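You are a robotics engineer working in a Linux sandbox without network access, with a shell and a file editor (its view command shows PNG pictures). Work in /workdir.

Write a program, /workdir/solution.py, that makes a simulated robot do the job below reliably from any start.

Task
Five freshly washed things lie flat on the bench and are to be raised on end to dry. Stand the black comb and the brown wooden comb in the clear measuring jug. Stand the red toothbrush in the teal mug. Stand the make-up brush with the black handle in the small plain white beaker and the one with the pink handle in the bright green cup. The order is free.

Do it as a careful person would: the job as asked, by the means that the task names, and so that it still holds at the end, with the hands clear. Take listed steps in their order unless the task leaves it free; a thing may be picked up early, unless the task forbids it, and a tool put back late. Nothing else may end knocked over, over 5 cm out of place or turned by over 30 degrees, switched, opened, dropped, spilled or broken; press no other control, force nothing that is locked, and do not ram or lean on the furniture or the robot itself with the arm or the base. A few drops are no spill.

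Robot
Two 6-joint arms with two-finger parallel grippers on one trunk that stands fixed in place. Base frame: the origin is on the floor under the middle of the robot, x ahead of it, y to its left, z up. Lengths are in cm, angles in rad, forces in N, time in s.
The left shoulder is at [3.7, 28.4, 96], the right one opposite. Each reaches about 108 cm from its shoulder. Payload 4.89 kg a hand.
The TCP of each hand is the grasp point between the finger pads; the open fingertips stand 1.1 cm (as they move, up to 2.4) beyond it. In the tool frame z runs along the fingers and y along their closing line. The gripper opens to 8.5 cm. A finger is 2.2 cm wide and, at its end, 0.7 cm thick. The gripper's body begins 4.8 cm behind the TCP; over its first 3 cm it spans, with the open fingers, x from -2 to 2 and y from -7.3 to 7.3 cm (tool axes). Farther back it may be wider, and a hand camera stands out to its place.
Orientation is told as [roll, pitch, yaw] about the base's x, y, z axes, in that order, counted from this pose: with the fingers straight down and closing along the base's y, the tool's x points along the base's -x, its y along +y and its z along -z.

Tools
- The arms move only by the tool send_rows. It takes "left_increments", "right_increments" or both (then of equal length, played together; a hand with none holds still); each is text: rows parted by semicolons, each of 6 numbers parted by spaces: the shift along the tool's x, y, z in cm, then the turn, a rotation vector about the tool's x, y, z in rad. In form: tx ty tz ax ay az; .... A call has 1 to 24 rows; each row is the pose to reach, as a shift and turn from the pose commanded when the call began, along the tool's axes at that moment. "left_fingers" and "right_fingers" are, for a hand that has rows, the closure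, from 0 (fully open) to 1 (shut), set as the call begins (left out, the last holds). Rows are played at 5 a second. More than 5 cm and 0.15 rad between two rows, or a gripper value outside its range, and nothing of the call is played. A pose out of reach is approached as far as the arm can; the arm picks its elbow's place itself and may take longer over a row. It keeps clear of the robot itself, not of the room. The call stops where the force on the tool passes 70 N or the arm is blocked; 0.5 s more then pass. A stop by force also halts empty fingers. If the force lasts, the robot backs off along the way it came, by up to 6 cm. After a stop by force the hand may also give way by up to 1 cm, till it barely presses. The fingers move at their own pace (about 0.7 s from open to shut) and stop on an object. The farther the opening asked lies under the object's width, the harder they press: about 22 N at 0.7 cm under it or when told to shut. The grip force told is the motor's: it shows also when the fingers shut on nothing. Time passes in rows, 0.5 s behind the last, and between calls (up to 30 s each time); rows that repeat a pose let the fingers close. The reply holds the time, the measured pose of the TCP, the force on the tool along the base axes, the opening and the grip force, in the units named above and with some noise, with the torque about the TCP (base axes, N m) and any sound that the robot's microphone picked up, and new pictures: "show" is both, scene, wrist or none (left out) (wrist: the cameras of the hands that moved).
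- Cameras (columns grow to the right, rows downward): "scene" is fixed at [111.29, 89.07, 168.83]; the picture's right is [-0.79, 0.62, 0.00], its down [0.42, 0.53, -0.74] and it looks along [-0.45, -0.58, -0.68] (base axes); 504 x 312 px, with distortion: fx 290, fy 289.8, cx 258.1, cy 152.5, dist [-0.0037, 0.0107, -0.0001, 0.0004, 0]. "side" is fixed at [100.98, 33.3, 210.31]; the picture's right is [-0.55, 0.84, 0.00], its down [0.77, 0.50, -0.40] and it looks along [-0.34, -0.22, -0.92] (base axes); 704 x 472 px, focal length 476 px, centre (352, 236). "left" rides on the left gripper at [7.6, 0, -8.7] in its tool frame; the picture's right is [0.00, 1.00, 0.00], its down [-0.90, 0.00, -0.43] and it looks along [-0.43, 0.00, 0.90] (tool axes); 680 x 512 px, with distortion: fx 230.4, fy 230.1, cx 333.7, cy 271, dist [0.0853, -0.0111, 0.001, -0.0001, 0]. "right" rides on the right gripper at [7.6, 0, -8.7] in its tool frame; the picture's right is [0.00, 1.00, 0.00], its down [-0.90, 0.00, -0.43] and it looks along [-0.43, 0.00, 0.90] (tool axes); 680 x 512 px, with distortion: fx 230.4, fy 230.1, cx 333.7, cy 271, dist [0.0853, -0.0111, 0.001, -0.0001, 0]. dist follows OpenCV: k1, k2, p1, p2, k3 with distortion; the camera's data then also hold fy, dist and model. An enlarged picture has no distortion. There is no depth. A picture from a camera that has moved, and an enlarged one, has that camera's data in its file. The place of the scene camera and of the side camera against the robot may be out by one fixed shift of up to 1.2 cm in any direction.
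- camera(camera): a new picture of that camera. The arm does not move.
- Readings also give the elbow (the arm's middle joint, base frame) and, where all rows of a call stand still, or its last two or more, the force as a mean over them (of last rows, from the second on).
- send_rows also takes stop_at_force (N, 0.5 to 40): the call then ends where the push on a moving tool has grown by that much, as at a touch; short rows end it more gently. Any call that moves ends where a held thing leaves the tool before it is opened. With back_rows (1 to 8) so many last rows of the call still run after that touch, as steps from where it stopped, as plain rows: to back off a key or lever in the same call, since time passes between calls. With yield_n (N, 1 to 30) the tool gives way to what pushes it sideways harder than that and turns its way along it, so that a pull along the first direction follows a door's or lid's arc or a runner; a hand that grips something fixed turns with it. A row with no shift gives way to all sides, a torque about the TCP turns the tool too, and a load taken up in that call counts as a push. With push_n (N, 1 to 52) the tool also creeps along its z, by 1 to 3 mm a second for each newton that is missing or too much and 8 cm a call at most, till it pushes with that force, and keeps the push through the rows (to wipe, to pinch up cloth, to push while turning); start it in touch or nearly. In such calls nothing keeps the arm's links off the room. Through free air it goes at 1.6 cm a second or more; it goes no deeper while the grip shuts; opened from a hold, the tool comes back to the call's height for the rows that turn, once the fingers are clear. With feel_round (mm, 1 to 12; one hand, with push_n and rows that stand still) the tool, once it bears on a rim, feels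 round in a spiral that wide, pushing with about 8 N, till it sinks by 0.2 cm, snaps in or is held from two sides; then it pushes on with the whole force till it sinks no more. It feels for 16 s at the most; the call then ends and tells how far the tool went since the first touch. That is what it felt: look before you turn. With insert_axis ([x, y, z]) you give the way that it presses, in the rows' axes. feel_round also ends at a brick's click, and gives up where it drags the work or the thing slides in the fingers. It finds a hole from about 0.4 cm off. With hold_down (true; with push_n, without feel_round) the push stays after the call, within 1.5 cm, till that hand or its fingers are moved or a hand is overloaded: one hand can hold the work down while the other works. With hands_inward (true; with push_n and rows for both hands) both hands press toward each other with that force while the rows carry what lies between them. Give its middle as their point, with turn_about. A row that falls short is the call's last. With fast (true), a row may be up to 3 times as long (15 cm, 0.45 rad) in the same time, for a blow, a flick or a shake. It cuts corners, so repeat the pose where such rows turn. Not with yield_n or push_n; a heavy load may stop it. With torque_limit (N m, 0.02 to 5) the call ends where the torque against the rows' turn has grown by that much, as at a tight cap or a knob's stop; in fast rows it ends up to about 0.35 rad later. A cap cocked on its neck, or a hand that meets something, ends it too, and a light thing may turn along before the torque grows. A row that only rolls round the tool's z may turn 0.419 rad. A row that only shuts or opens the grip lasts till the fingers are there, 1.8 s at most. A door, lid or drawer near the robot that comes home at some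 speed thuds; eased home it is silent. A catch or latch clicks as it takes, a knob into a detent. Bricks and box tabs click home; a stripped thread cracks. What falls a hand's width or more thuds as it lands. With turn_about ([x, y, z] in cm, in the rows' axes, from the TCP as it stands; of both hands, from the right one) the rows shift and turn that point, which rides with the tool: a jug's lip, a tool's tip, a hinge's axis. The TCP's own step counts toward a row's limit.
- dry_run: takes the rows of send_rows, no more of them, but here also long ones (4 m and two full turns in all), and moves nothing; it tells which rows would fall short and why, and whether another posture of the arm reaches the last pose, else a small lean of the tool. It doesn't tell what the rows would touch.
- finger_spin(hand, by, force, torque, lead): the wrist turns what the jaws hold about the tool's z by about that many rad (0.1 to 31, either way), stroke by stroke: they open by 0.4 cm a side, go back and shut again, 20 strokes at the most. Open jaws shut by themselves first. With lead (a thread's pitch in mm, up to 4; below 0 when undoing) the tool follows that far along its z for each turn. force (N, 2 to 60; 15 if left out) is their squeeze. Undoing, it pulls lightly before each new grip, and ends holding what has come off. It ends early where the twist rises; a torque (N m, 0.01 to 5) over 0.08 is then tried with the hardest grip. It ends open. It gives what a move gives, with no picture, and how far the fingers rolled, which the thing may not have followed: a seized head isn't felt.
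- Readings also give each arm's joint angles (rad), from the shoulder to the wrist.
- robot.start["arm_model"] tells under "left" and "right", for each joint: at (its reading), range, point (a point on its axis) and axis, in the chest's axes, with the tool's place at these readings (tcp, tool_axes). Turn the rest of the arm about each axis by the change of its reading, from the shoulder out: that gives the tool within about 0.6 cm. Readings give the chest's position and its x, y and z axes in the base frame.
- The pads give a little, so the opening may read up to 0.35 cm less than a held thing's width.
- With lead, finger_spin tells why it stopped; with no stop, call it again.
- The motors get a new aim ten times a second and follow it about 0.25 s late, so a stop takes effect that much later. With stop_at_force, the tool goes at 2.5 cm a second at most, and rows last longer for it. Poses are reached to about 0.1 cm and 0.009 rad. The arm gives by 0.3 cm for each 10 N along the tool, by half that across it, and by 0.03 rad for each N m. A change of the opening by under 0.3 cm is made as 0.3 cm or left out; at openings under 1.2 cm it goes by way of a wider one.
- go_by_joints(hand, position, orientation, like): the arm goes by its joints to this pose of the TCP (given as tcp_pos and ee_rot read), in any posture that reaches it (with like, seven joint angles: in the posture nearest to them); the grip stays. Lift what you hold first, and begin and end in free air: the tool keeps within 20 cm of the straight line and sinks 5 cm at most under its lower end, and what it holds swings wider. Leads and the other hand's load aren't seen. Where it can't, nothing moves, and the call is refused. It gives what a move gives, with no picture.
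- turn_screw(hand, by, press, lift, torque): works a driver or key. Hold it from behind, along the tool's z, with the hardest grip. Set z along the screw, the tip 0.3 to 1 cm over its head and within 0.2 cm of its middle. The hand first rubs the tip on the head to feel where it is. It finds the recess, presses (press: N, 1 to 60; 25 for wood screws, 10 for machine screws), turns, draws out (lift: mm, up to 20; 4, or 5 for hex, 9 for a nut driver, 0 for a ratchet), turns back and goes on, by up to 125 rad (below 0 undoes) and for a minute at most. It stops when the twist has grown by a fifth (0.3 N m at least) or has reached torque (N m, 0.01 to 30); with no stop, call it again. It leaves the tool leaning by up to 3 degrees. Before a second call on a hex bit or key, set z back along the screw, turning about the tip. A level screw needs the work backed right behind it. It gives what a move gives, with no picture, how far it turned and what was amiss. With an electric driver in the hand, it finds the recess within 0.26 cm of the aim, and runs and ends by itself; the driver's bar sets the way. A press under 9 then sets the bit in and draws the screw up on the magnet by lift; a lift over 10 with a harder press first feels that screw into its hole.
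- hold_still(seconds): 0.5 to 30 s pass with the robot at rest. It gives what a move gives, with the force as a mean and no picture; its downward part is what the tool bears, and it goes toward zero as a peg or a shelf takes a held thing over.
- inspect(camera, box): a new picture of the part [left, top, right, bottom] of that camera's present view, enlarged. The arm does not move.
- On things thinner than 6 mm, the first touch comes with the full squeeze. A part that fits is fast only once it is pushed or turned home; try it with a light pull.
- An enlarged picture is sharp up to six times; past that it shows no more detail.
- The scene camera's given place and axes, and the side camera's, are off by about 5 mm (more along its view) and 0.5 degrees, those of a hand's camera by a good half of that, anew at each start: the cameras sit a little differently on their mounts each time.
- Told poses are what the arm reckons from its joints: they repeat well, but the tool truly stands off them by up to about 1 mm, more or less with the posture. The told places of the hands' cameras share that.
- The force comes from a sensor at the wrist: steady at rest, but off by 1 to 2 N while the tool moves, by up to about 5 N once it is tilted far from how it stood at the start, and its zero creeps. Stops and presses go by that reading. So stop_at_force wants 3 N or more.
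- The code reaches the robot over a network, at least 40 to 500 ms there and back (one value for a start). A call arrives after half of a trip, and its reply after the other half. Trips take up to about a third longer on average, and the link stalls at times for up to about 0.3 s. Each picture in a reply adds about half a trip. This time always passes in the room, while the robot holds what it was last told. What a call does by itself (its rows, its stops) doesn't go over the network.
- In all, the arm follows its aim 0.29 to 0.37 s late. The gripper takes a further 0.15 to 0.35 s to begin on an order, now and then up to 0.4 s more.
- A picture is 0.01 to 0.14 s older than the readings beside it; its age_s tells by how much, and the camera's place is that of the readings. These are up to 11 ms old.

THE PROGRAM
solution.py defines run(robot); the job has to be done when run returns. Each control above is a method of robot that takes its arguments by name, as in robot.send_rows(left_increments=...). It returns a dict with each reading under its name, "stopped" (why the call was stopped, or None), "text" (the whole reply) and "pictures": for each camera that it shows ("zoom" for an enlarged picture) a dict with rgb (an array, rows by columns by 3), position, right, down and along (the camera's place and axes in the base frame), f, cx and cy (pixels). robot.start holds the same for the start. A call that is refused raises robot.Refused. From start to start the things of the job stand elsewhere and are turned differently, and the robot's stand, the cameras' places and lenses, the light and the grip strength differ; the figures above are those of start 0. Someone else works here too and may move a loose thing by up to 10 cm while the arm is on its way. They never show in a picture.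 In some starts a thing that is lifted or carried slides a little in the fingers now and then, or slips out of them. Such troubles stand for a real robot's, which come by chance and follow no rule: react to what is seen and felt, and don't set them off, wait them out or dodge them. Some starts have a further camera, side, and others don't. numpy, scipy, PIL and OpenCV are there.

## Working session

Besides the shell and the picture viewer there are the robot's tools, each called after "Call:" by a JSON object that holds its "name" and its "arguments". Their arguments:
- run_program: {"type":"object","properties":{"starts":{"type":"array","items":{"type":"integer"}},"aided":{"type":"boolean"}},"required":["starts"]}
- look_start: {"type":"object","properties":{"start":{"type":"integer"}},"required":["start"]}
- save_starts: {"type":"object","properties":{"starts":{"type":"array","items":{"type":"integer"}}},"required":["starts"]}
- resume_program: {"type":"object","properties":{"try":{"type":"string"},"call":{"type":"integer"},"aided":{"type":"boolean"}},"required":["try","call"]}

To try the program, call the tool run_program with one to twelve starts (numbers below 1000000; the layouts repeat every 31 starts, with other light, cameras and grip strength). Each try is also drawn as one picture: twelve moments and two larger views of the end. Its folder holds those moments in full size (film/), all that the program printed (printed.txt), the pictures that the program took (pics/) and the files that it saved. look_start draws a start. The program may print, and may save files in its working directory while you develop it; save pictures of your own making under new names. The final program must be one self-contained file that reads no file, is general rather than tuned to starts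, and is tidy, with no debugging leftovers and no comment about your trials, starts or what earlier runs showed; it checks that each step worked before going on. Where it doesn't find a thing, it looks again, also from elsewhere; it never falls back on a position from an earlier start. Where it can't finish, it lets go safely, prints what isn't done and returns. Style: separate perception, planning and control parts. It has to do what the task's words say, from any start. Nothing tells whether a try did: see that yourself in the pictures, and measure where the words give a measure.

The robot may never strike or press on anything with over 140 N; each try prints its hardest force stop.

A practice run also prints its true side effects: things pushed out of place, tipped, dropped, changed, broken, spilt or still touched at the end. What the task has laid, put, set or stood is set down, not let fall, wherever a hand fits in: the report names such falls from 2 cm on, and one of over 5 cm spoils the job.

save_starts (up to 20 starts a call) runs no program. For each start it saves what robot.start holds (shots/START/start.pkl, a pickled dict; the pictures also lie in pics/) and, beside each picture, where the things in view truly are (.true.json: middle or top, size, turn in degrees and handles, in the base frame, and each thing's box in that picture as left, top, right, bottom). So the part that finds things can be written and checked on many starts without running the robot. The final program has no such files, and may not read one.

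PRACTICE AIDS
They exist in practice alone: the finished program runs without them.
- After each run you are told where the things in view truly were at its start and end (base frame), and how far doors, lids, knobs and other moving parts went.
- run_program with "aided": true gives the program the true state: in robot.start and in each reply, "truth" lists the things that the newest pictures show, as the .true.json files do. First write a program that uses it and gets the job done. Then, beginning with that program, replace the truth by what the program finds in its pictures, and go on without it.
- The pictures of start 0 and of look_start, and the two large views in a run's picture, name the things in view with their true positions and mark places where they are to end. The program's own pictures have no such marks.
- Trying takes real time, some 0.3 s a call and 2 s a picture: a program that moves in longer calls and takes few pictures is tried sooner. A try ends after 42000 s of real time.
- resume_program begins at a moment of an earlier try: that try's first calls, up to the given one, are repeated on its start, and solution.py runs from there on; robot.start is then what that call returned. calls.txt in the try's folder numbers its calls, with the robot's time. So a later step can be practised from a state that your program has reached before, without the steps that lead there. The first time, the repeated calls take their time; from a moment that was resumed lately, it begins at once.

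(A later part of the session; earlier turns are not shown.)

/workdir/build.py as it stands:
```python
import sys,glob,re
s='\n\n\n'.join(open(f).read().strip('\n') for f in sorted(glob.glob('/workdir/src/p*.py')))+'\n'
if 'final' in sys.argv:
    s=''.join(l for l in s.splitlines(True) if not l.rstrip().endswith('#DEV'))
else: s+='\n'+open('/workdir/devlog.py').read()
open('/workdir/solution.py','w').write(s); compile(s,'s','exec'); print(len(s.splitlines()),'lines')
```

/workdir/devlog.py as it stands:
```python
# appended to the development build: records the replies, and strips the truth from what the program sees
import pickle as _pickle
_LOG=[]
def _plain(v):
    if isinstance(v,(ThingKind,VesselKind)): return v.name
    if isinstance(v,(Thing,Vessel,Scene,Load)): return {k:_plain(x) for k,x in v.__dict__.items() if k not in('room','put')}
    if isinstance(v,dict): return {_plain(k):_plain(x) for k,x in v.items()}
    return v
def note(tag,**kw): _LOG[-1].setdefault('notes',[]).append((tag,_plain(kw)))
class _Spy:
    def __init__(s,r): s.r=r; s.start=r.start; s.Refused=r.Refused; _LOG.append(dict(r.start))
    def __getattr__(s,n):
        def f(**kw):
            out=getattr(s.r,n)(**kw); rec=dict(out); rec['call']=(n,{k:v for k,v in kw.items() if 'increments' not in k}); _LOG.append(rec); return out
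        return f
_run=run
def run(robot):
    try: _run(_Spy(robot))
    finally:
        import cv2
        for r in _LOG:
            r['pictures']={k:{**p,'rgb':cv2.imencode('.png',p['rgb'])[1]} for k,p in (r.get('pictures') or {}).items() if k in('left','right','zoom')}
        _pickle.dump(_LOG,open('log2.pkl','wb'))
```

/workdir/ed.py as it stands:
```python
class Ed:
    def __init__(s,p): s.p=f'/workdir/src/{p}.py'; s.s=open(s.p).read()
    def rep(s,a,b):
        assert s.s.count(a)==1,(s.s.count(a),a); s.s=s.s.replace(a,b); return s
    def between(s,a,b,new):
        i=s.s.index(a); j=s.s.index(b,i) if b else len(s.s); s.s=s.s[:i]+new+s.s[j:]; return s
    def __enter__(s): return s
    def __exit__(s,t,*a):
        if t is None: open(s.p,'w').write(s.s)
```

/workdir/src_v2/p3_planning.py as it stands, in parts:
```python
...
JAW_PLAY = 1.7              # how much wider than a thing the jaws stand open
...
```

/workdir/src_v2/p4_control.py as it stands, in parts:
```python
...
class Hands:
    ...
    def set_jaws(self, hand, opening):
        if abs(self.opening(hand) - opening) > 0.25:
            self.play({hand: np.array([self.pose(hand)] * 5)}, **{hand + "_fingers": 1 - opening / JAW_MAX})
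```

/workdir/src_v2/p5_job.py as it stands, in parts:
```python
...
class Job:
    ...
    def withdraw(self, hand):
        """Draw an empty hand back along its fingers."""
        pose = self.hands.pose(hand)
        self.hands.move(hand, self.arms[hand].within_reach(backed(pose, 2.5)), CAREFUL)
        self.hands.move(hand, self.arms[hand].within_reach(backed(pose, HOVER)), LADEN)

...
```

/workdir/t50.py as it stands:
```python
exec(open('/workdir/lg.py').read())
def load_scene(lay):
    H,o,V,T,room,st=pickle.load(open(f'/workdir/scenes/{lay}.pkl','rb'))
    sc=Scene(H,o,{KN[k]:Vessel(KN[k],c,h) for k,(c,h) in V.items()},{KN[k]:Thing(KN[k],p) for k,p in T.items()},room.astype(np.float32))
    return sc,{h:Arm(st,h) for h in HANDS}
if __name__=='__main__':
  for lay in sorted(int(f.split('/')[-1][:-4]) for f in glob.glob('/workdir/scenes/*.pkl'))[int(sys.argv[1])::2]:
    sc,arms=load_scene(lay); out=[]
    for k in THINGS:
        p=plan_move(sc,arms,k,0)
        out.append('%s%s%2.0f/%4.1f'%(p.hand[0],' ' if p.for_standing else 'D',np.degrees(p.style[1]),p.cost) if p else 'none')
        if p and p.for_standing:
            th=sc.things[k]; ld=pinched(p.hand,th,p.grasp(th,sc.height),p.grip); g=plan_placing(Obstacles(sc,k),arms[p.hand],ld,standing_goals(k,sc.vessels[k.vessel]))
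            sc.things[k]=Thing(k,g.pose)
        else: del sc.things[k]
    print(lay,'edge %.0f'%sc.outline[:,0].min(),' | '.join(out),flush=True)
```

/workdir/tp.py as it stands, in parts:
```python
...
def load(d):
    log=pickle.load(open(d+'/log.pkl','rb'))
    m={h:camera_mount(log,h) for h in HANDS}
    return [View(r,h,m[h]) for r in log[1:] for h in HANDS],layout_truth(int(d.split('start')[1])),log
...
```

Call:
{"name": "run_program", "arguments": {"starts": [1000,1001,1002,1003,1004,1005,1006,1007]}}

```text
start 1000: the program ran to its end; ended at 517 s after 181 calls; force stops 0; side effects: none; picture: runs/022_start1000/film.png
truly, at the start (base frame, cm): toothbrush middle [72.6, -56.3, 86.7], turned 105.0 degrees; tooth mug top [80.6, -23.3, 86.5], turned -146.0 degrees; comb middle [74.4, 49.2, 86.2], turned -104.0 degrees; bench jug top [72.2, 3.4, 86.4], turned 97.0 degrees; comb middle [61.2, 45.6, 86.2], turned 94.0 degrees; make-up brush middle [86.3, -6.0, 87.0], turned -86.0 degrees; rinse beaker top [62.8, 20.8, 86.5], turned 4.0 degrees; make-up brush middle [91.2, -6.0, 87.0], turned -95.0 degrees; soda cup top [67.6, -13.2, 86.5], turned -36.0 degrees; rinsing beaker middle [62.8, 20.8, 90.0], turned 4.0 degrees; weighing cup middle [67.6, -13.2, 89.8], turned -36.0 degrees; ultraviolet steriliser box start button middle [87.8, 25.9, 91.2], slid to -0.0 (shut 0.0, open 0.3); ultraviolet steriliser box lid middle [89.9, 39.0, 91.7], turned to -0.0 degrees (shut 0.0, open 100.0); bench jug middle [72.0, 4.8, 93.2], turned 97.0 degrees; ultraviolet steriliser box middle [90.0, 36.6, 88.5], turned -90.0 degrees; tooth mug middle [80.6, -23.3, 91.0], turned -146.0 degrees
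truly, at the end (base frame, cm): toothbrush middle [82.3, -22.9, 94.8], turned 22.0 degrees; tooth mug top [80.6, -23.3, 86.5], turned -146.0 degrees; comb middle [76.5, 4.5, 95.8], turned -165.0 degrees; bench jug top [72.2, 3.4, 86.4], turned 97.0 degrees; comb middle [71.0, -1.4, 98.2], turned 77.0 degrees; make-up brush middle [64.0, 22.2, 93.9], turned 38.0 degrees; rinse beaker top [62.8, 20.8, 86.5], turned 4.0 degrees; make-up brush middle [70.3, -12.5, 93.9], turned 11.0 degrees; soda cup top [67.6, -13.2, 86.5], turned -36.0 degrees
truly, parts that move: ultraviolet steriliser box start button slides from 0 (shut) to 3 (open) mm: -0 at the start, -0 to -0 on the way, -0 at the end; ultraviolet steriliser box lid turns from 0 (shut) to 100 (open) degrees: -0 at the start, -0 to -0 on the way, -0 at the end; electric toothbrush power button slides from 0 (shut) to 3 (open) mm: -0 at the start, -0 to -0 on the way, -0 at the end; brush washer switch slides from 0 (shut) to 18 (open) mm: 0 at the start, 0 to 0 on the way, 0 at the end; brush washer pad turns from 0 (shut) to 360 (open) degrees: 0 at the start, 0 to 0 on the way, 0 at the end; wax warmer dial turns from 0 (shut) to 180 (open) degrees: 0 at the start, 0 to 0 on the way, 0 at the end; straightener arm turns from 0 (shut) to 9 (open) degrees: 9 at the start, 9 to 9 on the way, 9 at the end; nail lamp tray slides from 0 (shut) to 100 (open) mm: 0 at the start, 0 to 0 on the way, 0 at the end
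All five things are seen standing in their vessels.

start 1001: the program ran to its end; ended at 644 s after 212 calls; force stops 0; side effects: none; picture: runs/022_start1001/film.png
truly, at the start (base frame, cm): toothbrush middle [72.3, -66.2, 86.7], turned 106.0 degrees; tooth mug top [84.4, -43.9, 86.5], turned -93.0 degrees; comb middle [80.0, 40.0, 86.2], turned -90.0 degrees; bench jug top [79.8, 18.1, 86.4], turned -94.0 degrees; comb middle [72.3, 48.2, 86.2], turned -106.0 degrees; make-up brush middle [91.3, -11.0, 87.0], turned -86.0 degrees; rinse beaker top [73.0, -4.8, 86.5], turned 128.0 degrees; make-up brush middle [96.2, -11.0, 87.0], turned -95.0 degrees; soda cup top [84.0, -16.7, 86.5], turned 4.0 degrees; bench jug middle [79.7, 16.6, 93.2], turned -94.0 degrees; rinsing beaker middle [73.0, -4.8, 90.0], turned 128.0 degrees; weighing cup middle [84.0, -16.7, 89.8], turned 4.0 degrees; tooth mug middle [84.4, -43.9, 91.0], turned -93.0 degrees; ultraviolet steriliser box start button middle [92.8, 20.9, 91.2], slid to -0.0 (shut 0.0, open 0.3); heated roller middle [95.0, -24.5, 89.0], turned -90.0 degrees; heated roller middle [95.0, -34.9, 89.0], turned -90.0 degrees
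truly, at the end (base frame, cm): toothbrush middle [86.7, -43.9, 95.4], turned -3.0 degrees; tooth mug top [84.4, -43.9, 86.5], turned -93.0 degrees; comb middle [83.9, 16.9, 95.8], turned 169.0 degrees; bench jug top [79.8, 18.1, 86.4], turned -94.0 degrees; comb middle [79.7, 13.4, 98.2], turned 90.0 degrees; make-up brush middle [74.7, -4.0, 93.9], turned 33.0 degrees; rinse beaker top [73.0, -4.9, 86.5], turned 128.0 degrees; make-up brush middle [86.6, -15.9, 93.9], turned 11.0 degrees; soda cup top [84.0, -16.7, 86.5], turned 4.0 degrees
truly, parts that move: ultraviolet steriliser box start button slides from 0 (shut) to 3 (open) mm: -0 at the start, -0 to -0 on the way, -0 at the end; electric toothbrush power button slides from 0 (shut) to 3 (open) mm: -0 at the start, -0 to -0 on the way, -0 at the end; brush washer pad turns from 0 (shut) to 360 (open) degrees: 0 at the start, 0 to 0 on the way, 0 at the end; ultraviolet steriliser box lid turns from 0 (shut) to 100 (open) degrees: -0 at the start, -0 to -0 on the way, -0 at the end; brush washer switch slides from 0 (shut) to 18 (open) mm: 0 at the start, 0 to 0 on the way, 0 at the end; wax warmer dial turns from 0 (shut) to 180 (open) degrees: 0 at the start, 0 to 0 on the way, 0 at the end; straightener arm turns from 0 (shut) to 9 (open) degrees: 9 at the start, 9 to 9 on the way, 9 at the end; ultrasonic cleaner start button slides from 0 (shut) to 3 (open) mm: -0 at the start, -0 to -0 on the way, -0 at the end
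Setback: it is no longer where it was. Looking at the bench again.
All five things are seen standing in their vessels.

start 1002: the program ran to its end; ended at 544 s after 174 calls; force stops 0; side effects: none; picture: runs/022_start1002/film.png
truly, at the start (base frame, cm): toothbrush middle [69.7, -45.2, 86.7], turned -119.0 degrees; comb middle [66.4, 51.7, 86.2], turned 85.0 degrees; bench jug top [70.2, 12.7, 86.4], turned -1.0 degrees; comb middle [56.4, 48.4, 86.2], turned -87.0 degrees; make-up brush middle [81.3, -6.0, 87.0], turned -86.0 degrees; rinse beaker top [55.8, 20.8, 86.5], turned 107.0 degrees; make-up brush middle [86.2, -6.0, 87.0], turned -95.0 degrees; soda cup top [68.0, -6.6, 86.5], turned -156.0 degrees; rinsing beaker middle [55.8, 20.8, 90.0], turned 107.0 degrees; tooth mug middle [57.1, -25.9, 91.0], turned -14.0 degrees; weighing cup middle [68.0, -6.6, 89.8], turned -156.0 degrees; ultraviolet steriliser box lid middle [84.9, 39.0, 91.7], turned to -0.0 degrees (shut 0.0, open 100.0); ultraviolet steriliser box start button middle [82.8, 25.9, 91.2], slid to -0.0 (shut 0.0, open 0.3); bench jug middle [71.7, 12.7, 93.2], turned -1.0 degrees; ultraviolet steriliser box middle [85.0, 36.6, 88.5], turned -90.0 degrees; gel nail swatch middle [82.0, 58.8, 86.5], turned -96.0 degrees
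truly, at the end (base frame, cm): toothbrush middle [59.5, -26.1, 95.5], turned 3.0 degrees; tooth mug top [57.1, -25.9, 86.5], turned -14.0 degrees; comb middle [72.4, 9.2, 95.7], turned 121.0 degrees; bench jug top [70.2, 12.7, 86.4], turned -1.0 degrees; comb middle [72.6, 16.8, 98.2], turned -121.0 degrees; make-up brush middle [56.8, 22.5, 93.9], turned 55.0 degrees; rinse beaker top [55.8, 20.9, 86.5], turned 107.0 degrees; make-up brush middle [70.8, -7.2, 93.9], turned -19.0 degrees; soda cup top [68.2, -6.6, 86.5], turned -156.0 degrees; toothbrush head middle [88.8, -73.0, 104.9], turned -90.0 degrees; electric toothbrush power button middle [87.4, -73.0, 96.5], slid to -0.0 (shut 0.0, open 0.3); gel nail swatch middle [82.0, 58.8, 86.5], turned -96.0 degrees; tooth mug middle [57.1, -25.9, 91.0], turned -14.0 degrees
truly, parts that move: ultraviolet steriliser box lid turns from 0 (shut) to 100 (open) degrees: -0 at the start, -0 to -0 on the way, -0 at the end; ultraviolet steriliser box start button slides from 0 (shut) to 3 (open) mm: -0 at the start, -0 to -0 on the way, -0 at the end; electric toothbrush power button slides from 0 (shut) to 3 (open) mm: -0 at the start, -0 to -0 on the way, -0 at the end; brush washer switch slides from 0 (shut) to 18 (open) mm: 0 at the start, 0 to 0 on the way, 0 at the end; brush washer pad turns from 0 (shut) to 360 (open) degrees: 0 at the start, 0 to 0 on the way, 0 at the end; wax warmer dial turns from 0 (shut) to 180 (open) degrees: 0 at the start, 0 to 0 on the way, 0 at the end; ultrasonic cleaner lid turns from 0 (shut) to 105 (open) degrees: -0 at the start, -0 to -0 on the way, -0 at the end; ultrasonic cleaner start button slides from 0 (shut) to 3 (open) mm: -0 at the start, -0 to -0 on the way, -0 at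 the end
All five things are seen standing in their vessels.

start 1003: the program ran to its end; ended at 501 s after 173 calls; force stops 0; side effects: none; picture: runs/022_start1003/film.png
truly, at the start (base frame, cm): toothbrush middle [68.4, -55.1, 86.7], turned -15.0 degrees; tooth mug top [65.3, -34.4, 86.5], turned 163.0 degrees; comb middle [70.5, 56.8, 86.2], turned 106.0 degrees; bench jug top [63.3, 14.6, 86.4], turned 19.0 degrees; comb middle [63.6, 33.6, 86.2], turned 16.0 degrees; make-up brush middle [81.3, -11.0, 87.0], turned -86.0 degrees; rinse beaker top [72.0, 0.4, 86.5], turned 99.0 degrees; make-up brush middle [86.2, -11.0, 87.0], turned -95.0 degrees; soda cup top [64.3, -13.3, 86.5], turned -72.0 degrees; tooth mug middle [65.3, -34.4, 91.0], turned 163.0 degrees; bench jug middle [64.7, 15.1, 93.2], turned 19.0 degrees; weighing cup middle [64.3, -13.3, 89.8], turned -72.0 degrees; heated roller middle [85.0, -34.9, 89.0], turned -90.0 degrees; ultraviolet steriliser box start button middle [82.8, 20.9, 91.2], slid to -0.0 (shut 0.0, open 0.3); heated roller middle [86.2, -29.7, 89.0], turned -90.0 degrees; ultraviolet steriliser box lid middle [84.9, 34.0, 91.7], turned to -0.0 degrees (shut 0.0, open 100.0)
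truly, at the end (base frame, cm): toothbrush middle [67.6, -34.3, 95.5], turned -2.0 degrees; tooth mug top [65.3, -34.4, 86.5], turned 163.0 degrees; comb middle [66.3, 11.5, 95.8], turned 139.0 degrees; bench jug top [63.3, 14.6, 86.4], turned 19.0 degrees; comb middle [62.2, 19.2, 98.2], turned -70.0 degrees; make-up brush middle [73.8, 1.0, 93.9], turned 13.0 degrees; rinse beaker top [72.0, 0.4, 86.5], turned 99.0 degrees; make-up brush middle [67.0, -12.4, 93.9], turned 11.0 degrees; soda cup top [64.4, -13.3, 86.5], turned -73.0 degrees; tooth mug middle [65.3, -34.4, 91.0], turned 163.0 degrees; toothbrush head middle [88.8, -78.0, 104.9], turned -90.0 degrees; gel nail swatch middle [82.0, 53.8, 86.5], turned -96.0 degrees
truly, parts that move: ultraviolet steriliser box start button slides from 0 (shut) to 3 (open) mm: -0 at the start, -0 to -0 on the way, -0 at the end; ultraviolet steriliser box lid turns from 0 (shut) to 100 (open) degrees: -0 at the start, -0 to -0 on the way, -0 at the end; electric toothbrush power button slides from 0 (shut) to 3 (open) mm: -0 at the start, -0 to -0 on the way, -0 at the end; brush washer pad turns from 0 (shut) to 360 (open) degrees: 0 at the start, 0 to 0 on the way, 0 at the end; brush washer switch slides from 0 (shut) to 18 (open) mm: 0 at the start, 0 to 0 on the way, 0 at the end; wax warmer dial turns from 0 (shut) to 180 (open) degrees: 0 at the start, 0 to 0 on the way, 0 at the end; roller heater switch slides from 0 (shut) to 18 (open) mm: 0 at the start, 0 to 0 on the way, 0 at the end; straightener arm turns from 0 (shut) to 9 (open) degrees: 9 at the start, 9 to 9 on the way, 9 at the end
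All five things are seen standing in their vessels.

start 1004: the program ran to its end; ended at 771 s after 278 calls; force stops 0; side effects: none; picture: runs/022_start1004/film.png
truly, at the start (base frame, cm): toothbrush middle [71.1, -60.9, 86.7], turned -68.0 degrees; tooth mug top [59.1, -45.5, 86.5], turned -145.0 degrees; comb middle [71.5, 40.0, 86.2], turned -104.0 degrees; bench jug top [60.0, -5.3, 86.4], turned 95.0 degrees; comb middle [57.1, 27.7, 86.2], turned -84.0 degrees; make-up brush middle [81.3, -16.0, 87.0], turned -86.0 degrees; rinse beaker top [73.5, -8.1, 86.5], turned 35.0 degrees; make-up brush middle [86.2, -16.0, 87.0], turned -95.0 degrees; soda cup top [66.6, -23.8, 86.5], turned 148.0 degrees; tooth mug middle [59.1, -45.5, 91.0], turned -145.0 degrees; weighing cup middle [66.6, -23.8, 89.8], turned 148.0 degrees; bench jug middle [59.9, -3.8, 93.2], turned 95.0 degrees; heated roller middle [85.0, -39.9, 89.0], turned -90.0 degrees; heated roller middle [85.0, -29.5, 89.0], turned -90.0 degrees; heated roller middle [86.2, -34.7, 89.0], turned -90.0 degrees; heated roller middle [86.2, -45.1, 89.0], turned -90.0 degrees
truly, at the end (base frame, cm): toothbrush middle [61.3, -46.2, 95.5], turned -12.0 degrees; tooth mug top [59.1, -45.5, 86.5], turned -145.0 degrees; comb middle [60.7, -5.3, 94.5], turned 177.0 degrees; bench jug top [60.0, -5.3, 86.4], turned 96.0 degrees; comb middle [62.6, -5.4, 96.6], turned 175.0 degrees; make-up brush middle [73.1, -6.3, 93.9], turned 105.0 degrees; rinse beaker top [73.5, -8.1, 86.5], turned 35.0 degrees; make-up brush middle [69.4, -23.8, 93.9], turned -4.0 degrees; soda cup top [66.6, -23.8, 86.5], turned 148.0 degrees; tooth mug middle [59.1, -45.5, 91.0], turned -145.0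 degrees
truly, parts that move: ultraviolet steriliser box start button slides from 0 (shut) to 3 (open) mm: -0 at the start, -0 to -0 on the way, -0 at the end; brush washer pad turns from 0 (shut) to 360 (open) degrees: 0 at the start, 0 to 0 on the way, 0 at the end; electric toothbrush power button slides from 0 (shut) to 3 (open) mm: -0 at the start, -0 to -0 on the way, -0 at the end; ultraviolet steriliser box lid turns from 0 (shut) to 100 (open) degrees: -0 at the start, -0 to -0 on the way, -0 at the end; brush washer switch slides from 0 (shut) to 18 (open) mm: 0 at the start, 0 to 0 on the way, 0 at the end; nail lamp timer button slides from 0 (shut) to 3 (open) mm: -0 at the start, -0 to -0 on the way, -0 at the end; wax warmer dial turns from 0 (shut) to 180 (open) degrees: 0 at the start, 0 to 0 on the way, 0 at the end; roller heater switch slides from 0 (shut) to 18 (open) mm: 0 at the start, 0 to 0 on the way, 0 at the end
Setback: it slipped out of the fingers. Looking at the bench again.
Setback: it slipped out of the fingers. Looking at the bench again.
Setback: it slipped out of the fingers. Looking at the bench again.
Setback: it slipped out of the fingers. Looking at the bench again.
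All five things are seen standing in their vessels.

start 1005: the program ran to its end; ended at 515 s after 189 calls; force stops 0; side effects: none; picture: runs/022_start1005/film.png
truly, at the start (base frame, cm): toothbrush middle [80.7, -61.3, 86.7], turned -170.0 degrees; tooth mug top [68.9, -44.8, 86.5], turned 149.0 degrees; comb middle [77.3, 49.1, 86.2], turned -31.0 degrees; bench jug top [80.4, 15.9, 86.4], turned -96.0 degrees; comb middle [68.4, 13.6, 86.2], turned 95.0 degrees; make-up brush middle [91.3, -16.0, 87.0], turned -86.0 degrees; rinse beaker top [78.7, -2.1, 86.5], turned -108.0 degrees; make-up brush middle [96.2, -16.0, 87.0], turned -95.0 degrees; soda cup top [81.3, -23.9, 86.5], turned 43.0 degrees; tooth mug middle [68.9, -44.8, 91.0], turned 149.0 degrees; weighing cup middle [81.3, -23.9, 89.8], turned 43.0 degrees; bench jug middle [80.3, 14.4, 93.2], turned -96.0 degrees; rinsing beaker middle [78.7, -2.1, 90.0], turned -108.0 degrees; heated roller middle [95.0, -29.5, 89.0], turned -90.0 degrees; heated roller middle [96.2, -34.7, 89.0], turned -90.0 degrees; heated roller middle [95.0, -39.9, 89.0], turned -90.0 degrees
truly, at the end (base frame, cm): toothbrush middle [71.1, -45.4, 95.5], turned -16.0 degrees; tooth mug top [68.9, -44.8, 86.5], turned 149.0 degrees; comb middle [84.9, 14.7, 95.9], turned 165.0 degrees; bench jug top [80.4, 15.9, 86.4], turned -96.0 degrees; comb middle [80.2, 11.2, 98.2], turned 90.0 degrees; make-up brush middle [80.0, -1.8, 93.3], turned 22.0 degrees; rinse beaker top [78.7, -2.1, 86.5], turned -108.0 degrees; make-up brush middle [83.9, -23.1, 93.9], turned 11.0 degrees; soda cup top [81.3, -23.9, 86.5], turned 43.0 degrees; tooth mug middle [68.9, -44.8, 91.0], turned 149.0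 degrees
truly, parts that move: ultraviolet steriliser box start button slides from 0 (shut) to 3 (open) mm: -0 at the start, -0 to -0 on the way, -0 at the end; brush washer pad turns from 0 (shut) to 360 (open) degrees: 0 at the start, 0 to 0 on the way, 0 at the end; electric toothbrush power button slides from 0 (shut) to 3 (open) mm: -0 at the start, -0 to -0 on the way, -0 at the end; ultraviolet steriliser box lid turns from 0 (shut) to 100 (open) degrees: -0 at the start, -0 to -0 on the way, -0 at the end; brush washer switch slides from 0 (shut) to 18 (open) mm: 0 at the start, 0 to 0 on the way, 0 at the end; nail lamp timer button slides from 0 (shut) to 3 (open) mm: -0 at the start, -0 to -0 on the way, -0 at the end; straightener arm turns from 0 (shut) to 9 (open) degrees: 9 at the start, 9 to 9 on the way, 9 at the end; roller heater switch slides from 0 (shut) to 18 (open) mm: 0 at the start, 0 to 0 on the way, 0 at the end
All five things are seen standing in their vessels.

start 1006: the program ran to its end; ended at 806 s after 275 calls; force stops 0; side effects: none; picture: runs/022_start1006/film.png
truly, at the start (base frame, cm): toothbrush middle [80.6, -48.3, 86.7], turned -42.0 degrees; tooth mug top [78.2, -31.8, 86.5], turned -49.0 degrees; comb middle [79.1, 66.8, 86.2], turned -13.0 degrees; bench jug top [75.5, 14.0, 86.4], turned 153.0 degrees; comb middle [69.0, 41.9, 86.2], turned -90.0 degrees; make-up brush middle [91.3, -6.0, 87.0], turned -86.0 degrees; rinse beaker top [73.3, -1.5, 86.5], turned -172.0 degrees; make-up brush middle [96.2, -6.0, 87.0], turned -95.0 degrees; soda cup top [82.5, -12.1, 86.5], turned -124.0 degrees; bench jug middle [74.2, 14.6, 93.2], turned 153.0 degrees; rinsing beaker middle [73.3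, -1.5, 90.0], turned -172.0 degrees; tooth mug middle [78.2, -31.8, 91.0], turned -49.0 degrees; weighing cup middle [82.5, -12.1, 89.8], turned -124.0 degrees
truly, at the end (base frame, cm): toothbrush middle [79.9, -31.5, 94.8], turned 11.0 degrees; tooth mug top [78.2, -31.8, 86.5], turned -49.0 degrees; comb middle [78.5, 17.1, 95.8], turned -135.0 degrees; bench jug top [75.5, 14.0, 86.4], turned 153.0 degrees; comb middle [76.8, 9.6, 98.1], turned 104.0 degrees; make-up brush middle [74.9, -0.6, 93.9], turned 32.0 degrees; rinse beaker top [73.3, -1.5, 86.5], turned -172.0 degrees; make-up brush middle [84.0, -11.3, 92.7], turned 31.0 degrees; soda cup top [82.5, -12.1, 86.5], turned -124.0 degrees
truly, parts that move: ultraviolet steriliser box start button slides from 0 (shut) to 3 (open) mm: -0 at the start, -0 to -0 on the way, -0 at the end; brush washer switch slides from 0 (shut) to 18 (open) mm: 0 at the start, 0 to 0 on the way, 0 at the end; brush washer pad turns from 0 (shut) to 360 (open) degrees: 0 at the start, 0 to 0 on the way, 0 at the end; electric toothbrush power button slides from 0 (shut) to 3 (open) mm: -0 at the start, -0 to -0 on the way, -0 at the end; ultraviolet steriliser box lid turns from 0 (shut) to 100 (open) degrees: -0 at the start, -0 to -0 on the way, -0 at the end; straightener arm turns from 0 (shut) to 9 (open) degrees: 9 at the start, 9 to 9 on the way, 9 at the end; roller heater switch slides from 0 (shut) to 18 (open) mm: 0 at the start, 0 to 0 on the way, 0 at the end; wax warmer dial turns from 0 (shut) to 180 (open) degrees: 0 at the start, 0 to 0 on the way, 0 at the end
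Setback: the fingers missed it. Looking at the bench again.
Setback: the fingers missed it. Looking at the bench again.
Setback: the fingers missed it. Looking at the bench again.
All five things are seen standing in their vessels.

start 1007: the program ran to its end; ended at 581 s after 213 calls; force stops 0; side effects: none; picture: runs/022_start1007/film.png
truly, at the start (base frame, cm): toothbrush middle [75.7, -63.3, 86.7], turned -66.0 degrees; tooth mug top [64.2, -42.7, 86.5], turned 11.0 degrees; comb middle [70.6, 51.2, 86.2], turned 83.0 degrees; bench jug top [64.6, 22.2, 86.4], turned -67.0 degrees; comb middle [55.3, 51.0, 86.2], turned -98.0 degrees; make-up brush middle [81.3, -11.0, 87.0], turned -86.0 degrees; rinse beaker top [72.4, -10.3, 86.5], turned 3.0 degrees; make-up brush middle [86.2, -11.0, 87.0], turned -95.0 degrees; soda cup top [59.8, -6.3, 86.5], turned 83.0 degrees; bench jug middle [65.2, 20.8, 93.2], turned -67.0 degrees; weighing cup middle [59.8, -6.3, 89.8], turned 83.0 degrees; rinsing beaker middle [72.4, -10.3, 90.0], turned 3.0 degrees; tooth mug middle [64.2, -42.7, 91.0], turned 11.0 degrees; ultraviolet steriliser box start button middle [82.8, 20.9, 91.2], slid to -0.0 (shut 0.0, open 0.3); ultraviolet steriliser box lid middle [84.9, 34.0, 91.7], turned to -0.0 degrees (shut 0.0, open 100.0); ultraviolet steriliser box middle [85.0, 31.6, 88.5], turned -90.0 degrees
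truly, at the end (base frame, cm): toothbrush middle [66.6, -43.6, 95.5], turned -15.0 degrees; tooth mug top [64.4, -42.8, 86.5], turned 11.0 degrees; comb middle [68.5, 21.1, 95.7], turned 163.0 degrees; bench jug top [64.6, 22.2, 86.4], turned -67.0 degrees; comb middle [62.5, 18.0, 98.2], turned 61.0 degrees; make-up brush middle [74.2, -9.4, 93.9], turned 33.0 degrees; rinse beaker top [72.6, -10.2, 86.5], turned 2.0 degrees; make-up brush middle [63.0, -5.7, 93.9], turned 13.0 degrees; soda cup top [60.3, -6.2, 86.5], turned 84.0 degrees; tooth mug middle [64.4, -42.8, 91.0], turned 11.0 degrees; toothbrush head middle [88.8, -78.0, 104.9], turned -90.0 degrees; gel nail swatch middle [82.0, 53.8, 86.5], turned -96.0 degrees
truly, parts that move: ultraviolet steriliser box start button slides from 0 (shut) to 3 (open) mm: -0 at the start, -0 to -0 on the way, -0 at the end; ultraviolet steriliser box lid turns from 0 (shut) to 100 (open) degrees: -0 at the start, -0 to -0 on the way, -0 at the end; brush washer pad turns from 0 (shut) to 360 (open) degrees: 0 at the start, 0 to 0 on the way, 0 at the end; brush washer switch slides from 0 (shut) to 18 (open) mm: 0 at the start, 0 to 0 on the way, 0 at the end; nail lamp timer button slides from 0 (shut) to 3 (open) mm: -0 at the start, -0 to -0 on the way, -0 at the end; wax warmer dial turns from 0 (shut) to 180 (open) degrees: 0 at the start, 0 to 0 on the way, 0 at the end; roller heater switch slides from 0 (shut) to 18 (open) mm: 0 at the start, 0 to 0 on the way, 0 at the end; straightener arm turns from 0 (shut) to 9 (open) degrees: 9 at the start, 9 to 9 on the way, 9 at the end
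Setback: it slipped out of the fingers. Looking at the bench again.
All five things are seen standing in their vessels.
```

```bash
cd /workdir; ls runs/022_start1006 runs/022_start1006/pics | head -30; head -c 1500 runs/022_start1006/calls.txt; grep -n "fingers" runs/022_start1006/calls.txt | cut -c1-200 | head -40
```

```text
runs/022_start1006:
calls.txt
film
film.png
pics
printed.txt
solution.py

runs/022_start1006/pics:
000_left.json
000_left.png
000_right.json
000_right.png
000_scene.json
000_scene.png
000_side.json
000_side.png
002_left.json
002_left.png
002_right.json
002_right.png
005_left.json
005_left.png
005_right.json
005_right.png
008_left.json
008_left.png
008_right.json
008_right.png
011_left.json
1 4.2 s send_rows
2 5.3 s send_rows
3 8.7 s send_rows
4 9.9 s send_rows
5 13.3 s send_rows
6 14.4 s send_rows
7 19.5 s send_rows
8 20.6 s send_rows
9 24.6 s send_rows
10 25.7 s send_rows
11 30.8 s send_rows
12 42.4 s send_rows
13 46.8 s send_rows
14 49.1 s send_rows
15 53.9 s send_rows
16 55.6 s send_rows
17 57.6 s send_rows
18 60.3 s send_rows
19 62.4 s send_rows
20 64.9 s send_rows
21 70.1 s send_rows
22 71.2 s send_rows
23 73.8 s send_rows
24 76.5 s send_rows
25 77.6 s send_rows
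26 80.0 s send_rows
27 82.8 s send_rows
28 84.7 s send_rows
29 87.0 s send_rows
30 89.4 s send_rows
31 92.1 s send_rows
32 95.9 s send_rows
33 99.8 s send_rows
34 102.4 s send_rows
35 106.5 s send_rows
36 108.9 s send_rows
37 111.6 s send_rows
38 113.7 s send_rows
39 116.9 s send_rows
40 119.2 s send_rows
41 120.4 s send_rows
42 123.1 s send_rows
43 126.0 s send_rows
44 127.1 s send_rows
45 129.4 s send_rows
46 132.6 s send_rows
47 134.5 s send_rows
48 136.8 s send_rows
49 139.2 s send_rows
50 141.1 s send_rows
51 145.8 s send_rows
52 150.4 s send_rows
53 154.9 s send_rows
54 159.4 s send_rows
55 160.6 s send_rows
56 164.4 s send_rows
57 165.5 s send_rows
58 169.4 s send_rows
59 171.3 s send_rows
60 174.1 s send_rows
61 176.4 s send_rows
62 179.2 s send_rows
63 181.3 s send_rows
64 182.4 s send_rows
65 187.5 s send_rows
66 191.7 s send_rows
67 195.6 s send_rows
68 196.7 s send_rows
69 199.3 s send_rows
70 202.2 s send_rows
71 203.4 s send_rows
72 205.7 s send_rows
73 209.2 s send_rows
74 211.1 s se
```

View /workdir/runs/022_start1006/film.png

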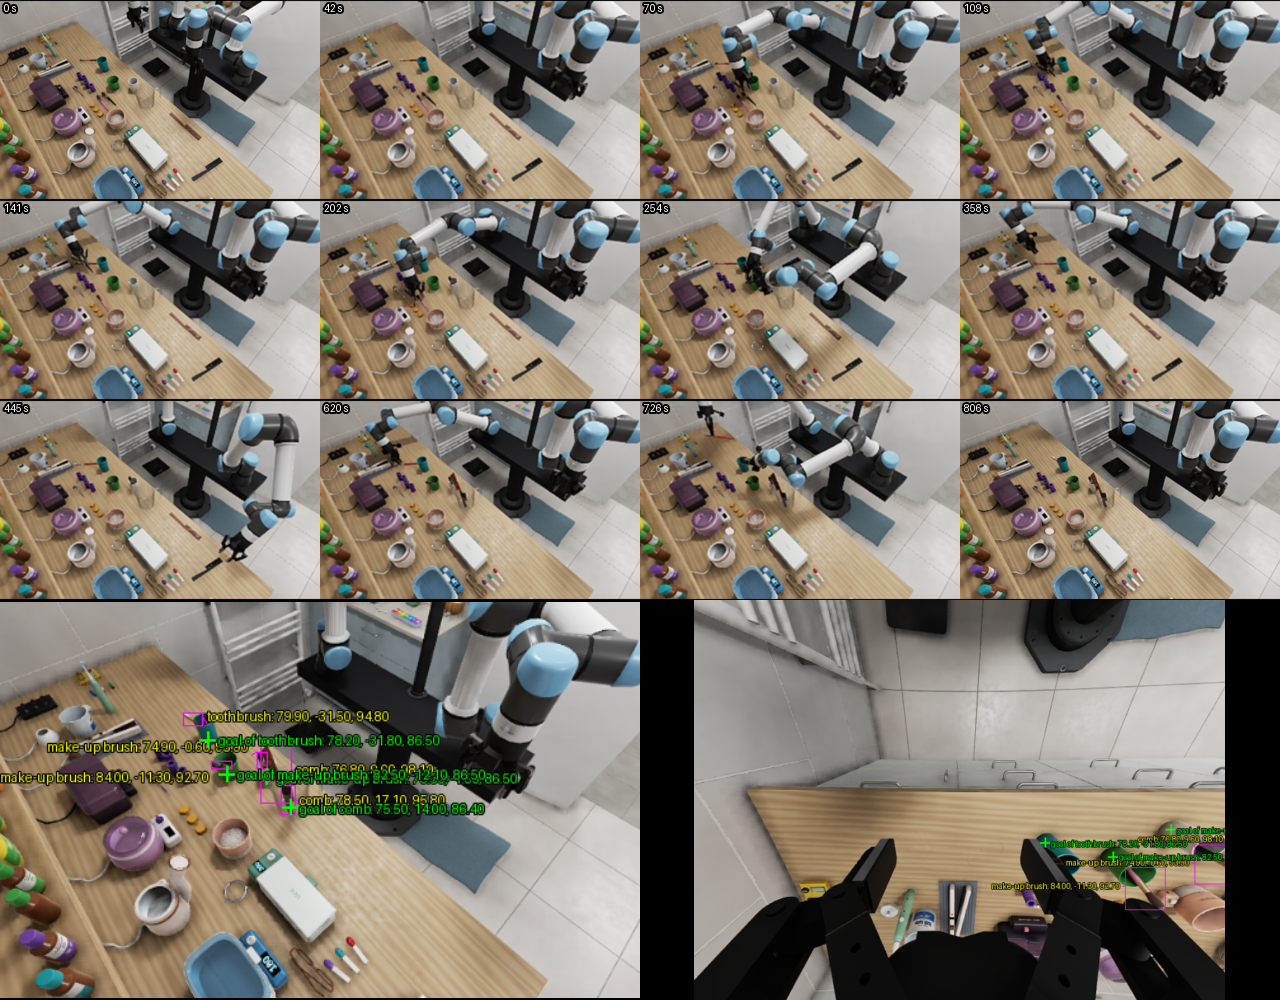

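```bash
cd /workdir && python3 - <<'E'
import glob,json,cv2,numpy as np
ims=[]
for f in sorted(glob.glob('runs/022_start1006/pics/*_right.json')):
    j=json.load(open(f)); p=j.get('position')
    n=int(f.split('/')[-1][:3])
    if p[2]<103 and p[1]<-38 and n>70:
        im=cv2.imread(f[:-4]+'png')[170:430,200:470]; im=cv2.resize(im,None,fx=1.5,fy=1.5,interpolation=cv2.INTER_CUBIC)
        cv2.putText(im,str(n),(5,20),0,0.7,(0,255,255),2); ims.append(im); print(n,np.round(p,1),np.round(j['along'],2))
while len(ims)%4: ims.append(ims[0]*0)
cv2.imwrite('v.png',np.vstack([np.hstack(ims[i:i+4]) for i in range(0,len(ims),4)]))
E
```

```text
132 [ 83.9 -49.6 100.6] [ 0.21  0.09 -0.97]
163 [ 84.1 -49.6 100.6] [ 0.21  0.09 -0.97]
255 [ 84.4 -49.4 100.6] [ 0.21  0.1  -0.97]
286 [ 84.6 -47.2 100. ] [ 0.25 -0.07 -0.97]
```

View /workdir/v.png

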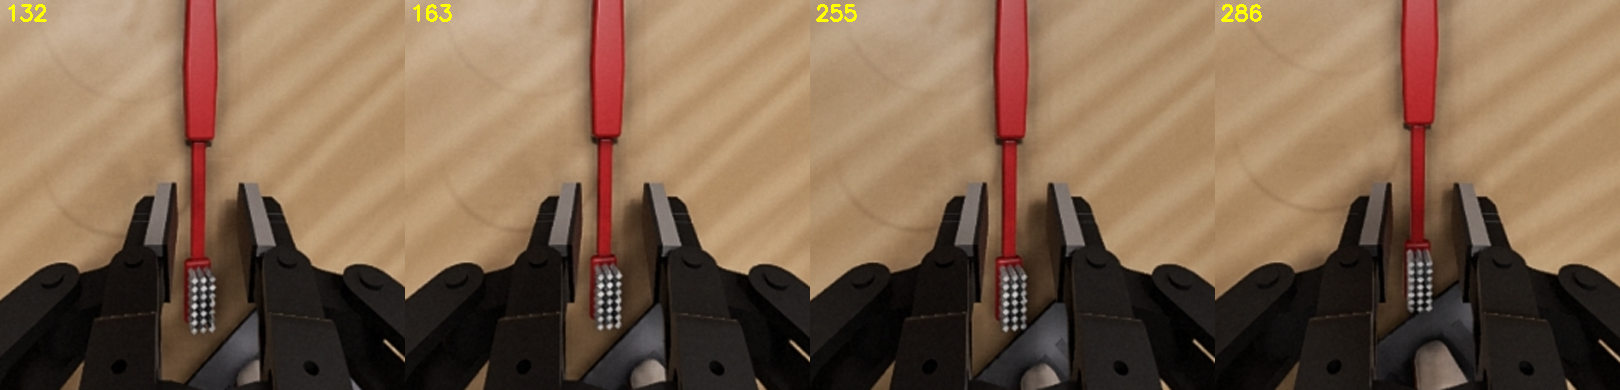

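```bash
cd /workdir && cat > t54.py <<'E'
import pickle,glob,numpy as np
for d in sorted(glob.glob('runs/021_start*')+glob.glob('runs/018_start*')+glob.glob('runs/016_start*')):
    log=pickle.load(open(d+'/log2.pkl','rb')); out=[]
    for i,r in enumerate(log[1:],1):
        for h in('left','right'):
            if r['call'][1].get(h+'_fingers')==1.0:
                j=next((k for k in range(i+1,len(log)) if h+'_fingers' in log[k]['call'][1]),len(log))
                w=np.array([q[h+'_grip_width'] for q in log[i:j]])
                if w[0]<0.9: out.append('%.2f..%.2f/%.0fN'%(w[0],w.min(),r[h+'_grasp_force']))
    print(d[5:],' '.join(out))
E
python3 t54.py; sed -n 118,135p runs/022_start1006/calls.txt | tr '\n' ';'
```

```text
016_start62 0.60..0.60/38N
016_start63 0.61..0.61/31N
016_start85 0.60..0.60/39N
016_start88 0.60..0.60/39N
016_start89 0.60..0.60/39N
016_start90 0.60..0.60/40N
016_start91 0.59..0.59/25N
016_start92 0.59..0.59/32N
018_start101 0.60..0.60/22N
018_start102 0.61..0.61/39N
018_start103 0.60..0.60/21N
018_start104 0.61..0.61/43N
018_start105 0.60..0.60/24N
018_start106 0.59..0.00/40N 0.59..0.59/40N
018_start107 0.60..0.60/39N
018_start108 0.61..0.61/26N
018_start97 0.60..0.60/21N
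021_start109 0.59..0.59/33N
021_start113 0.60..0.60/30N
021_start114 0.61..0.00/34N 0.48..0.48/33N
021_start115 0.83..0.83/23N 0.60..0.60/22N
021_start119 0.61..0.61/24N
021_start133 0.60..0.60/31N
021_start137 0.59..0.59/43N
021_start138 0.60..0.60/33N
021_start97 0.60..0.60/20N
118 333.1 s send_rows;119 337.1 s send_rows;120 338.2 s send_rows;121 343.2 s send_rows;122 353.4 s send_rows;123 357.6 s send_rows;124 358.6 s send_rows;125 361.2 s send_rows;126 364.1 s send_rows;127 365.2 s send_rows;128 367.4 s send_rows;129 370.8 s send_rows;130 372.8 s send_rows;131 375.1 s send_rows;132 377.6 s send_rows;133 380.3 s send_rows;134 382.4 s send_rows;135 385.0 s send_rows;
```

```bash
cd /workdir && cat > solution.py <<'E'
import cv2
def run(robot):
    s=robot.start
    print({k:s[k] for k in ('time','right_tcp_pos','right_ee_rot','right_grip_width','right_grasp_force','right_ft_force','stopped')})
    print(s['text'][:900])
    r=robot.inspect(camera='right',box=[270,260,410,420]); cv2.imwrite('z.png',r['pictures']['zoom']['rgb'][...,::-1])
    r=robot.hold_still(seconds=1); print(r['right_grip_width'],r['right_grasp_force'])
E
```

```text
(no output)
```

Call:
{"name": "resume_program", "arguments": {"try": "022_start1006", "call": 131, "aided": true}}

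```text
start 1006: the program ran to its end; ended at 378 s after 2 calls; force stops 0; side effects: toothbrush is still touched; picture: runs/023_start1006/film.png
truly, at the start (base frame, cm): toothbrush middle [80.6, -48.3, 86.7], turned -42.0 degrees; tooth mug top [78.2, -31.8, 86.5], turned -49.0 degrees; comb middle [79.1, 66.8, 86.2], turned -13.0 degrees; bench jug top [75.5, 14.0, 86.4], turned 153.0 degrees; comb middle [69.0, 41.9, 86.2], turned -90.0 degrees; make-up brush middle [91.3, -6.0, 87.0], turned -86.0 degrees; rinse beaker top [73.3, -1.5, 86.5], turned -172.0 degrees; make-up brush middle [96.2, -6.0, 87.0], turned -95.0 degrees; soda cup top [82.5, -12.1, 86.5], turned -124.0 degrees; bench jug middle [74.2, 14.6, 93.2], turned 153.0 degrees; rinsing beaker middle [73.3, -1.5, 90.0], turned -172.0 degrees; tooth mug middle [78.2, -31.8, 91.0], turned -49.0 degrees; weighing cup middle [82.5, -12.1, 89.8], turned -124.0 degrees
truly, at the end (base frame, cm): toothbrush middle [86.1, -47.2, 86.7], turned -40.0 degrees; tooth mug top [78.2, -31.8, 86.5], turned -49.0 degrees; comb middle [79.1, 66.8, 86.2], turned -13.0 degrees; bench jug top [75.5, 14.0, 86.4], turned 153.0 degrees; comb middle [69.0, 41.9, 86.2], turned -90.0 degrees; make-up brush middle [74.9, -0.6, 93.9], turned 32.0 degrees; rinse beaker top [73.3, -1.5, 86.5], turned -172.0 degrees; make-up brush middle [84.0, -11.3, 92.7], turned 31.0 degrees; soda cup top [82.5, -12.1, 86.5], turned -124.0 degrees; heated roller middle [96.2, -35.1, 89.0], turned -90.0 degrees; straightener arm middle [106.3, -55.4, 87.8], turned to 9.0 degrees (shut 0.0, open 9.0); silicone heat mat middle [107.5, -57.0, 86.1], turned -90.0 degrees; hair straightener middle [107.5, -58.0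, 87.8], turned -90.0 degrees; heated roller middle [95.0, -29.9, 89.0], turned -90.0 degrees; tooth mug middle [78.2, -31.8, 91.0], turned -49.0 degrees; electric toothbrush middle [99.0, -73.0, 93.5], turned -90.0 degrees
truly, parts that move: ultraviolet steriliser box start button slides from 0 (shut) to 3 (open) mm: -0 at the start, -0 to -0 on the way, -0 at the end; brush washer switch slides from 0 (shut) to 18 (open) mm: 0 at the start, 0 to 0 on the way, 0 at the end; brush washer pad turns from 0 (shut) to 360 (open) degrees: 0 at the start, 0 to 0 on the way, 0 at the end; ultraviolet steriliser box lid turns from 0 (shut) to 100 (open) degrees: -0 at the start, -0 to -0 on the way, -0 at the end; straightener arm turns from 0 (shut) to 9 (open) degrees: 9 at the start, 9 to 9 on the way, 9 at the end; bench third top drawer slides from 0 (shut) to 400 (open) mm: 0 at the start, 0 to 0 on the way, 0 at the end; wax warmer dial turns from 0 (shut) to 180 (open) degrees: 0 at the start, 0 to 0 on the way, 0 at the end; hair straightener heat slider slides from 0 (shut) to 24 (open) mm: 0 at the start, 0 to 0 on the way, 0 at the end
{'time': 375.1, 'right_tcp_pos': [88.8, -50.57, 89.12], 'right_ee_rot': [0.227, 0.347, -0.651], 'right_grip_width': 0.0, 'right_grasp_force': 12.1, 'right_ft_force': [-1.0, 0.5, -0.1], 'stopped': None}
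time: 375.1
left_tcp_pos: [55.03, 58.01, 122.03]
left_ee_rot: [-0.005, 0.005, -0.002]
left_ft_force: [-1.0, -0.2, 0.5]
left_mean force: [-1.11, -0.12, 0.41]
left_ft_torque: [0.04, -0.13, -0.02]
left_grip_width: 8.53
left_grasp_force: 0.0
left_joint angles: [-0.579, 0.037, 0.0, 1.333, 1.363, 1.569, -0.581]
left_elbow: [7.7, 42.31, 138.52]
right_tcp_pos: [88.8, -50.57, 89.12]
right_ee_rot: [0.227, 0.347, -0.651]
right_ft_force: [-1.0, 0.5, -0.1]
right_mean force: [-0.95, 0.48, 0.04]
right_ft_torque: [-0.03, -0.09, -0.03]
right_grip_width: 0.0
right_grasp_force: 12.1
right_joint angles: [-0.358, 1.1, 0.0, 0.506, 1.335, 1.255, 0.29]
right_elbow: [41.69, -54.59, 115.28]
right joints allow a turn about the tool's z of: [2.618, -3.316]
chest position: [-0.0, 0.0, 96.01]
chest axes: [[1.0, 0.0, 0.0], [0.0, 1.0, 0.0], [0.0, 0.0, 1.0]]
0.0 12.6
```

```bash
cd /workdir && cp final_v2.py solution.py; ls -t runs | head -2
```

```text
023_start1006
022_start1006
```

```bash
cd /workdir && cat > e13.py <<'E'
from ed import Ed
with Ed('p1_models') as e:
    e.rep('''    flat: bool = False  # flat things show either face and need level jaws
''','''    roll: int = 0       # degrees by which the jaws may be rolled about it and still reach under its axis
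    flat: bool = False  # flat things show either face
''')
    e.rep('''parts, 0.9, (9.9,), 0.02)''','''parts, 0.9, (9.9,), slope=0.02, roll=12)''')
with Ed('p3_planning') as e:
    e.rep('''        rolls = [0] if kind.flat else [-18, -12, -6, 0, 6, 12, 18]
''','''        rolls = np.arange(-kind.roll, kind.roll + 1, 6)
''')
    e.rep('''"""A cost of going again where a hand has bumped into something."""''','''"""A cost of going again where a hand has bumped into something or shut on nothing."""''')
with Ed('p2_perception') as e:
    e.rep("# tool poses at which a hand met something unforeseen","# tool poses at which a hand did not meet what was foreseen")
with Ed('p5_job') as e:
    e.rep('''            hands.set_jaws(hand, load.width + JAW_PLAY)
            self.withdraw(hand)
''','''            scene.bumps.append(pose)
            hands.set_jaws(hand, load.width + JAW_PLAY)
            self.withdraw(hand)
''')
E
python3 e13.py; python3 build.py; (python3 t50.py 0 > a.txt 2>&1 &) ; timeout 540 python3 t50.py 1 > b.txt 2>&1; sleep 8; cat a.txt b.txt | sort -n | grep "D\|none\|1[0-9]\.[0-9]"
```

```text
2010 lines
0 edge 58 r 36/ 9.3 | r 28/ 5.0 | r 36/ 3.1 | l 36/ 2.6 | l 20/11.2
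3 edge 53 r 28/11.5 | r 36/ 4.8 | r 36/ 3.1 | l 36/ 3.4 | l 36/ 2.3
4 edge 58 r 28/11.4 | r 28/ 5.1 | r 36/ 3.1 | l 36/ 2.6 | l 36/ 2.3
9 edge 63 rD15/ 5.1 | r 28/ 9.2 | r 36/ 3.1 | l 36/ 2.9 | l 36/ 2.9
13 edge 63 rD15/ 4.0 | r 28/ 4.8 | r 36/ 3.1 | l 36/ 2.6 | l 28/ 4.4
14 edge 63 rD15/ 7.5 | r 28/ 5.8 | r 20/ 5.1 | l 36/ 2.6 | l 28/ 2.5
17 edge 58 r 28/10.1 | r 28/ 4.6 | r 36/ 3.1 | l 20/ 6.4 | l 36/ 3.8
18 edge 54 r 36/ 8.7 | r 36/ 4.3 | r 20/ 6.4 | lD 0/ 3.1 | l 28/ 2.3
24 edge 63 r 36/ 8.6 | r 28/ 5.0 | r 28/ 3.6 | lD15/ 2.0 | l 28/ 2.3
26 edge 63 rD 0/ 6.1 | r 36/ 6.3 | r 36/ 5.6 | l 36/ 2.7 | l 28/ 3.2
27 edge 58 r 36/ 8.8 | r 28/ 4.6 | r 36/ 3.1 | lD-15/ 2.5 | l 28/ 2.3
29 edge 54 r 36/ 8.6 | r 28/ 5.0 | r 28/ 4.7 | l 20/10.3 | l 20/ 7.4
```

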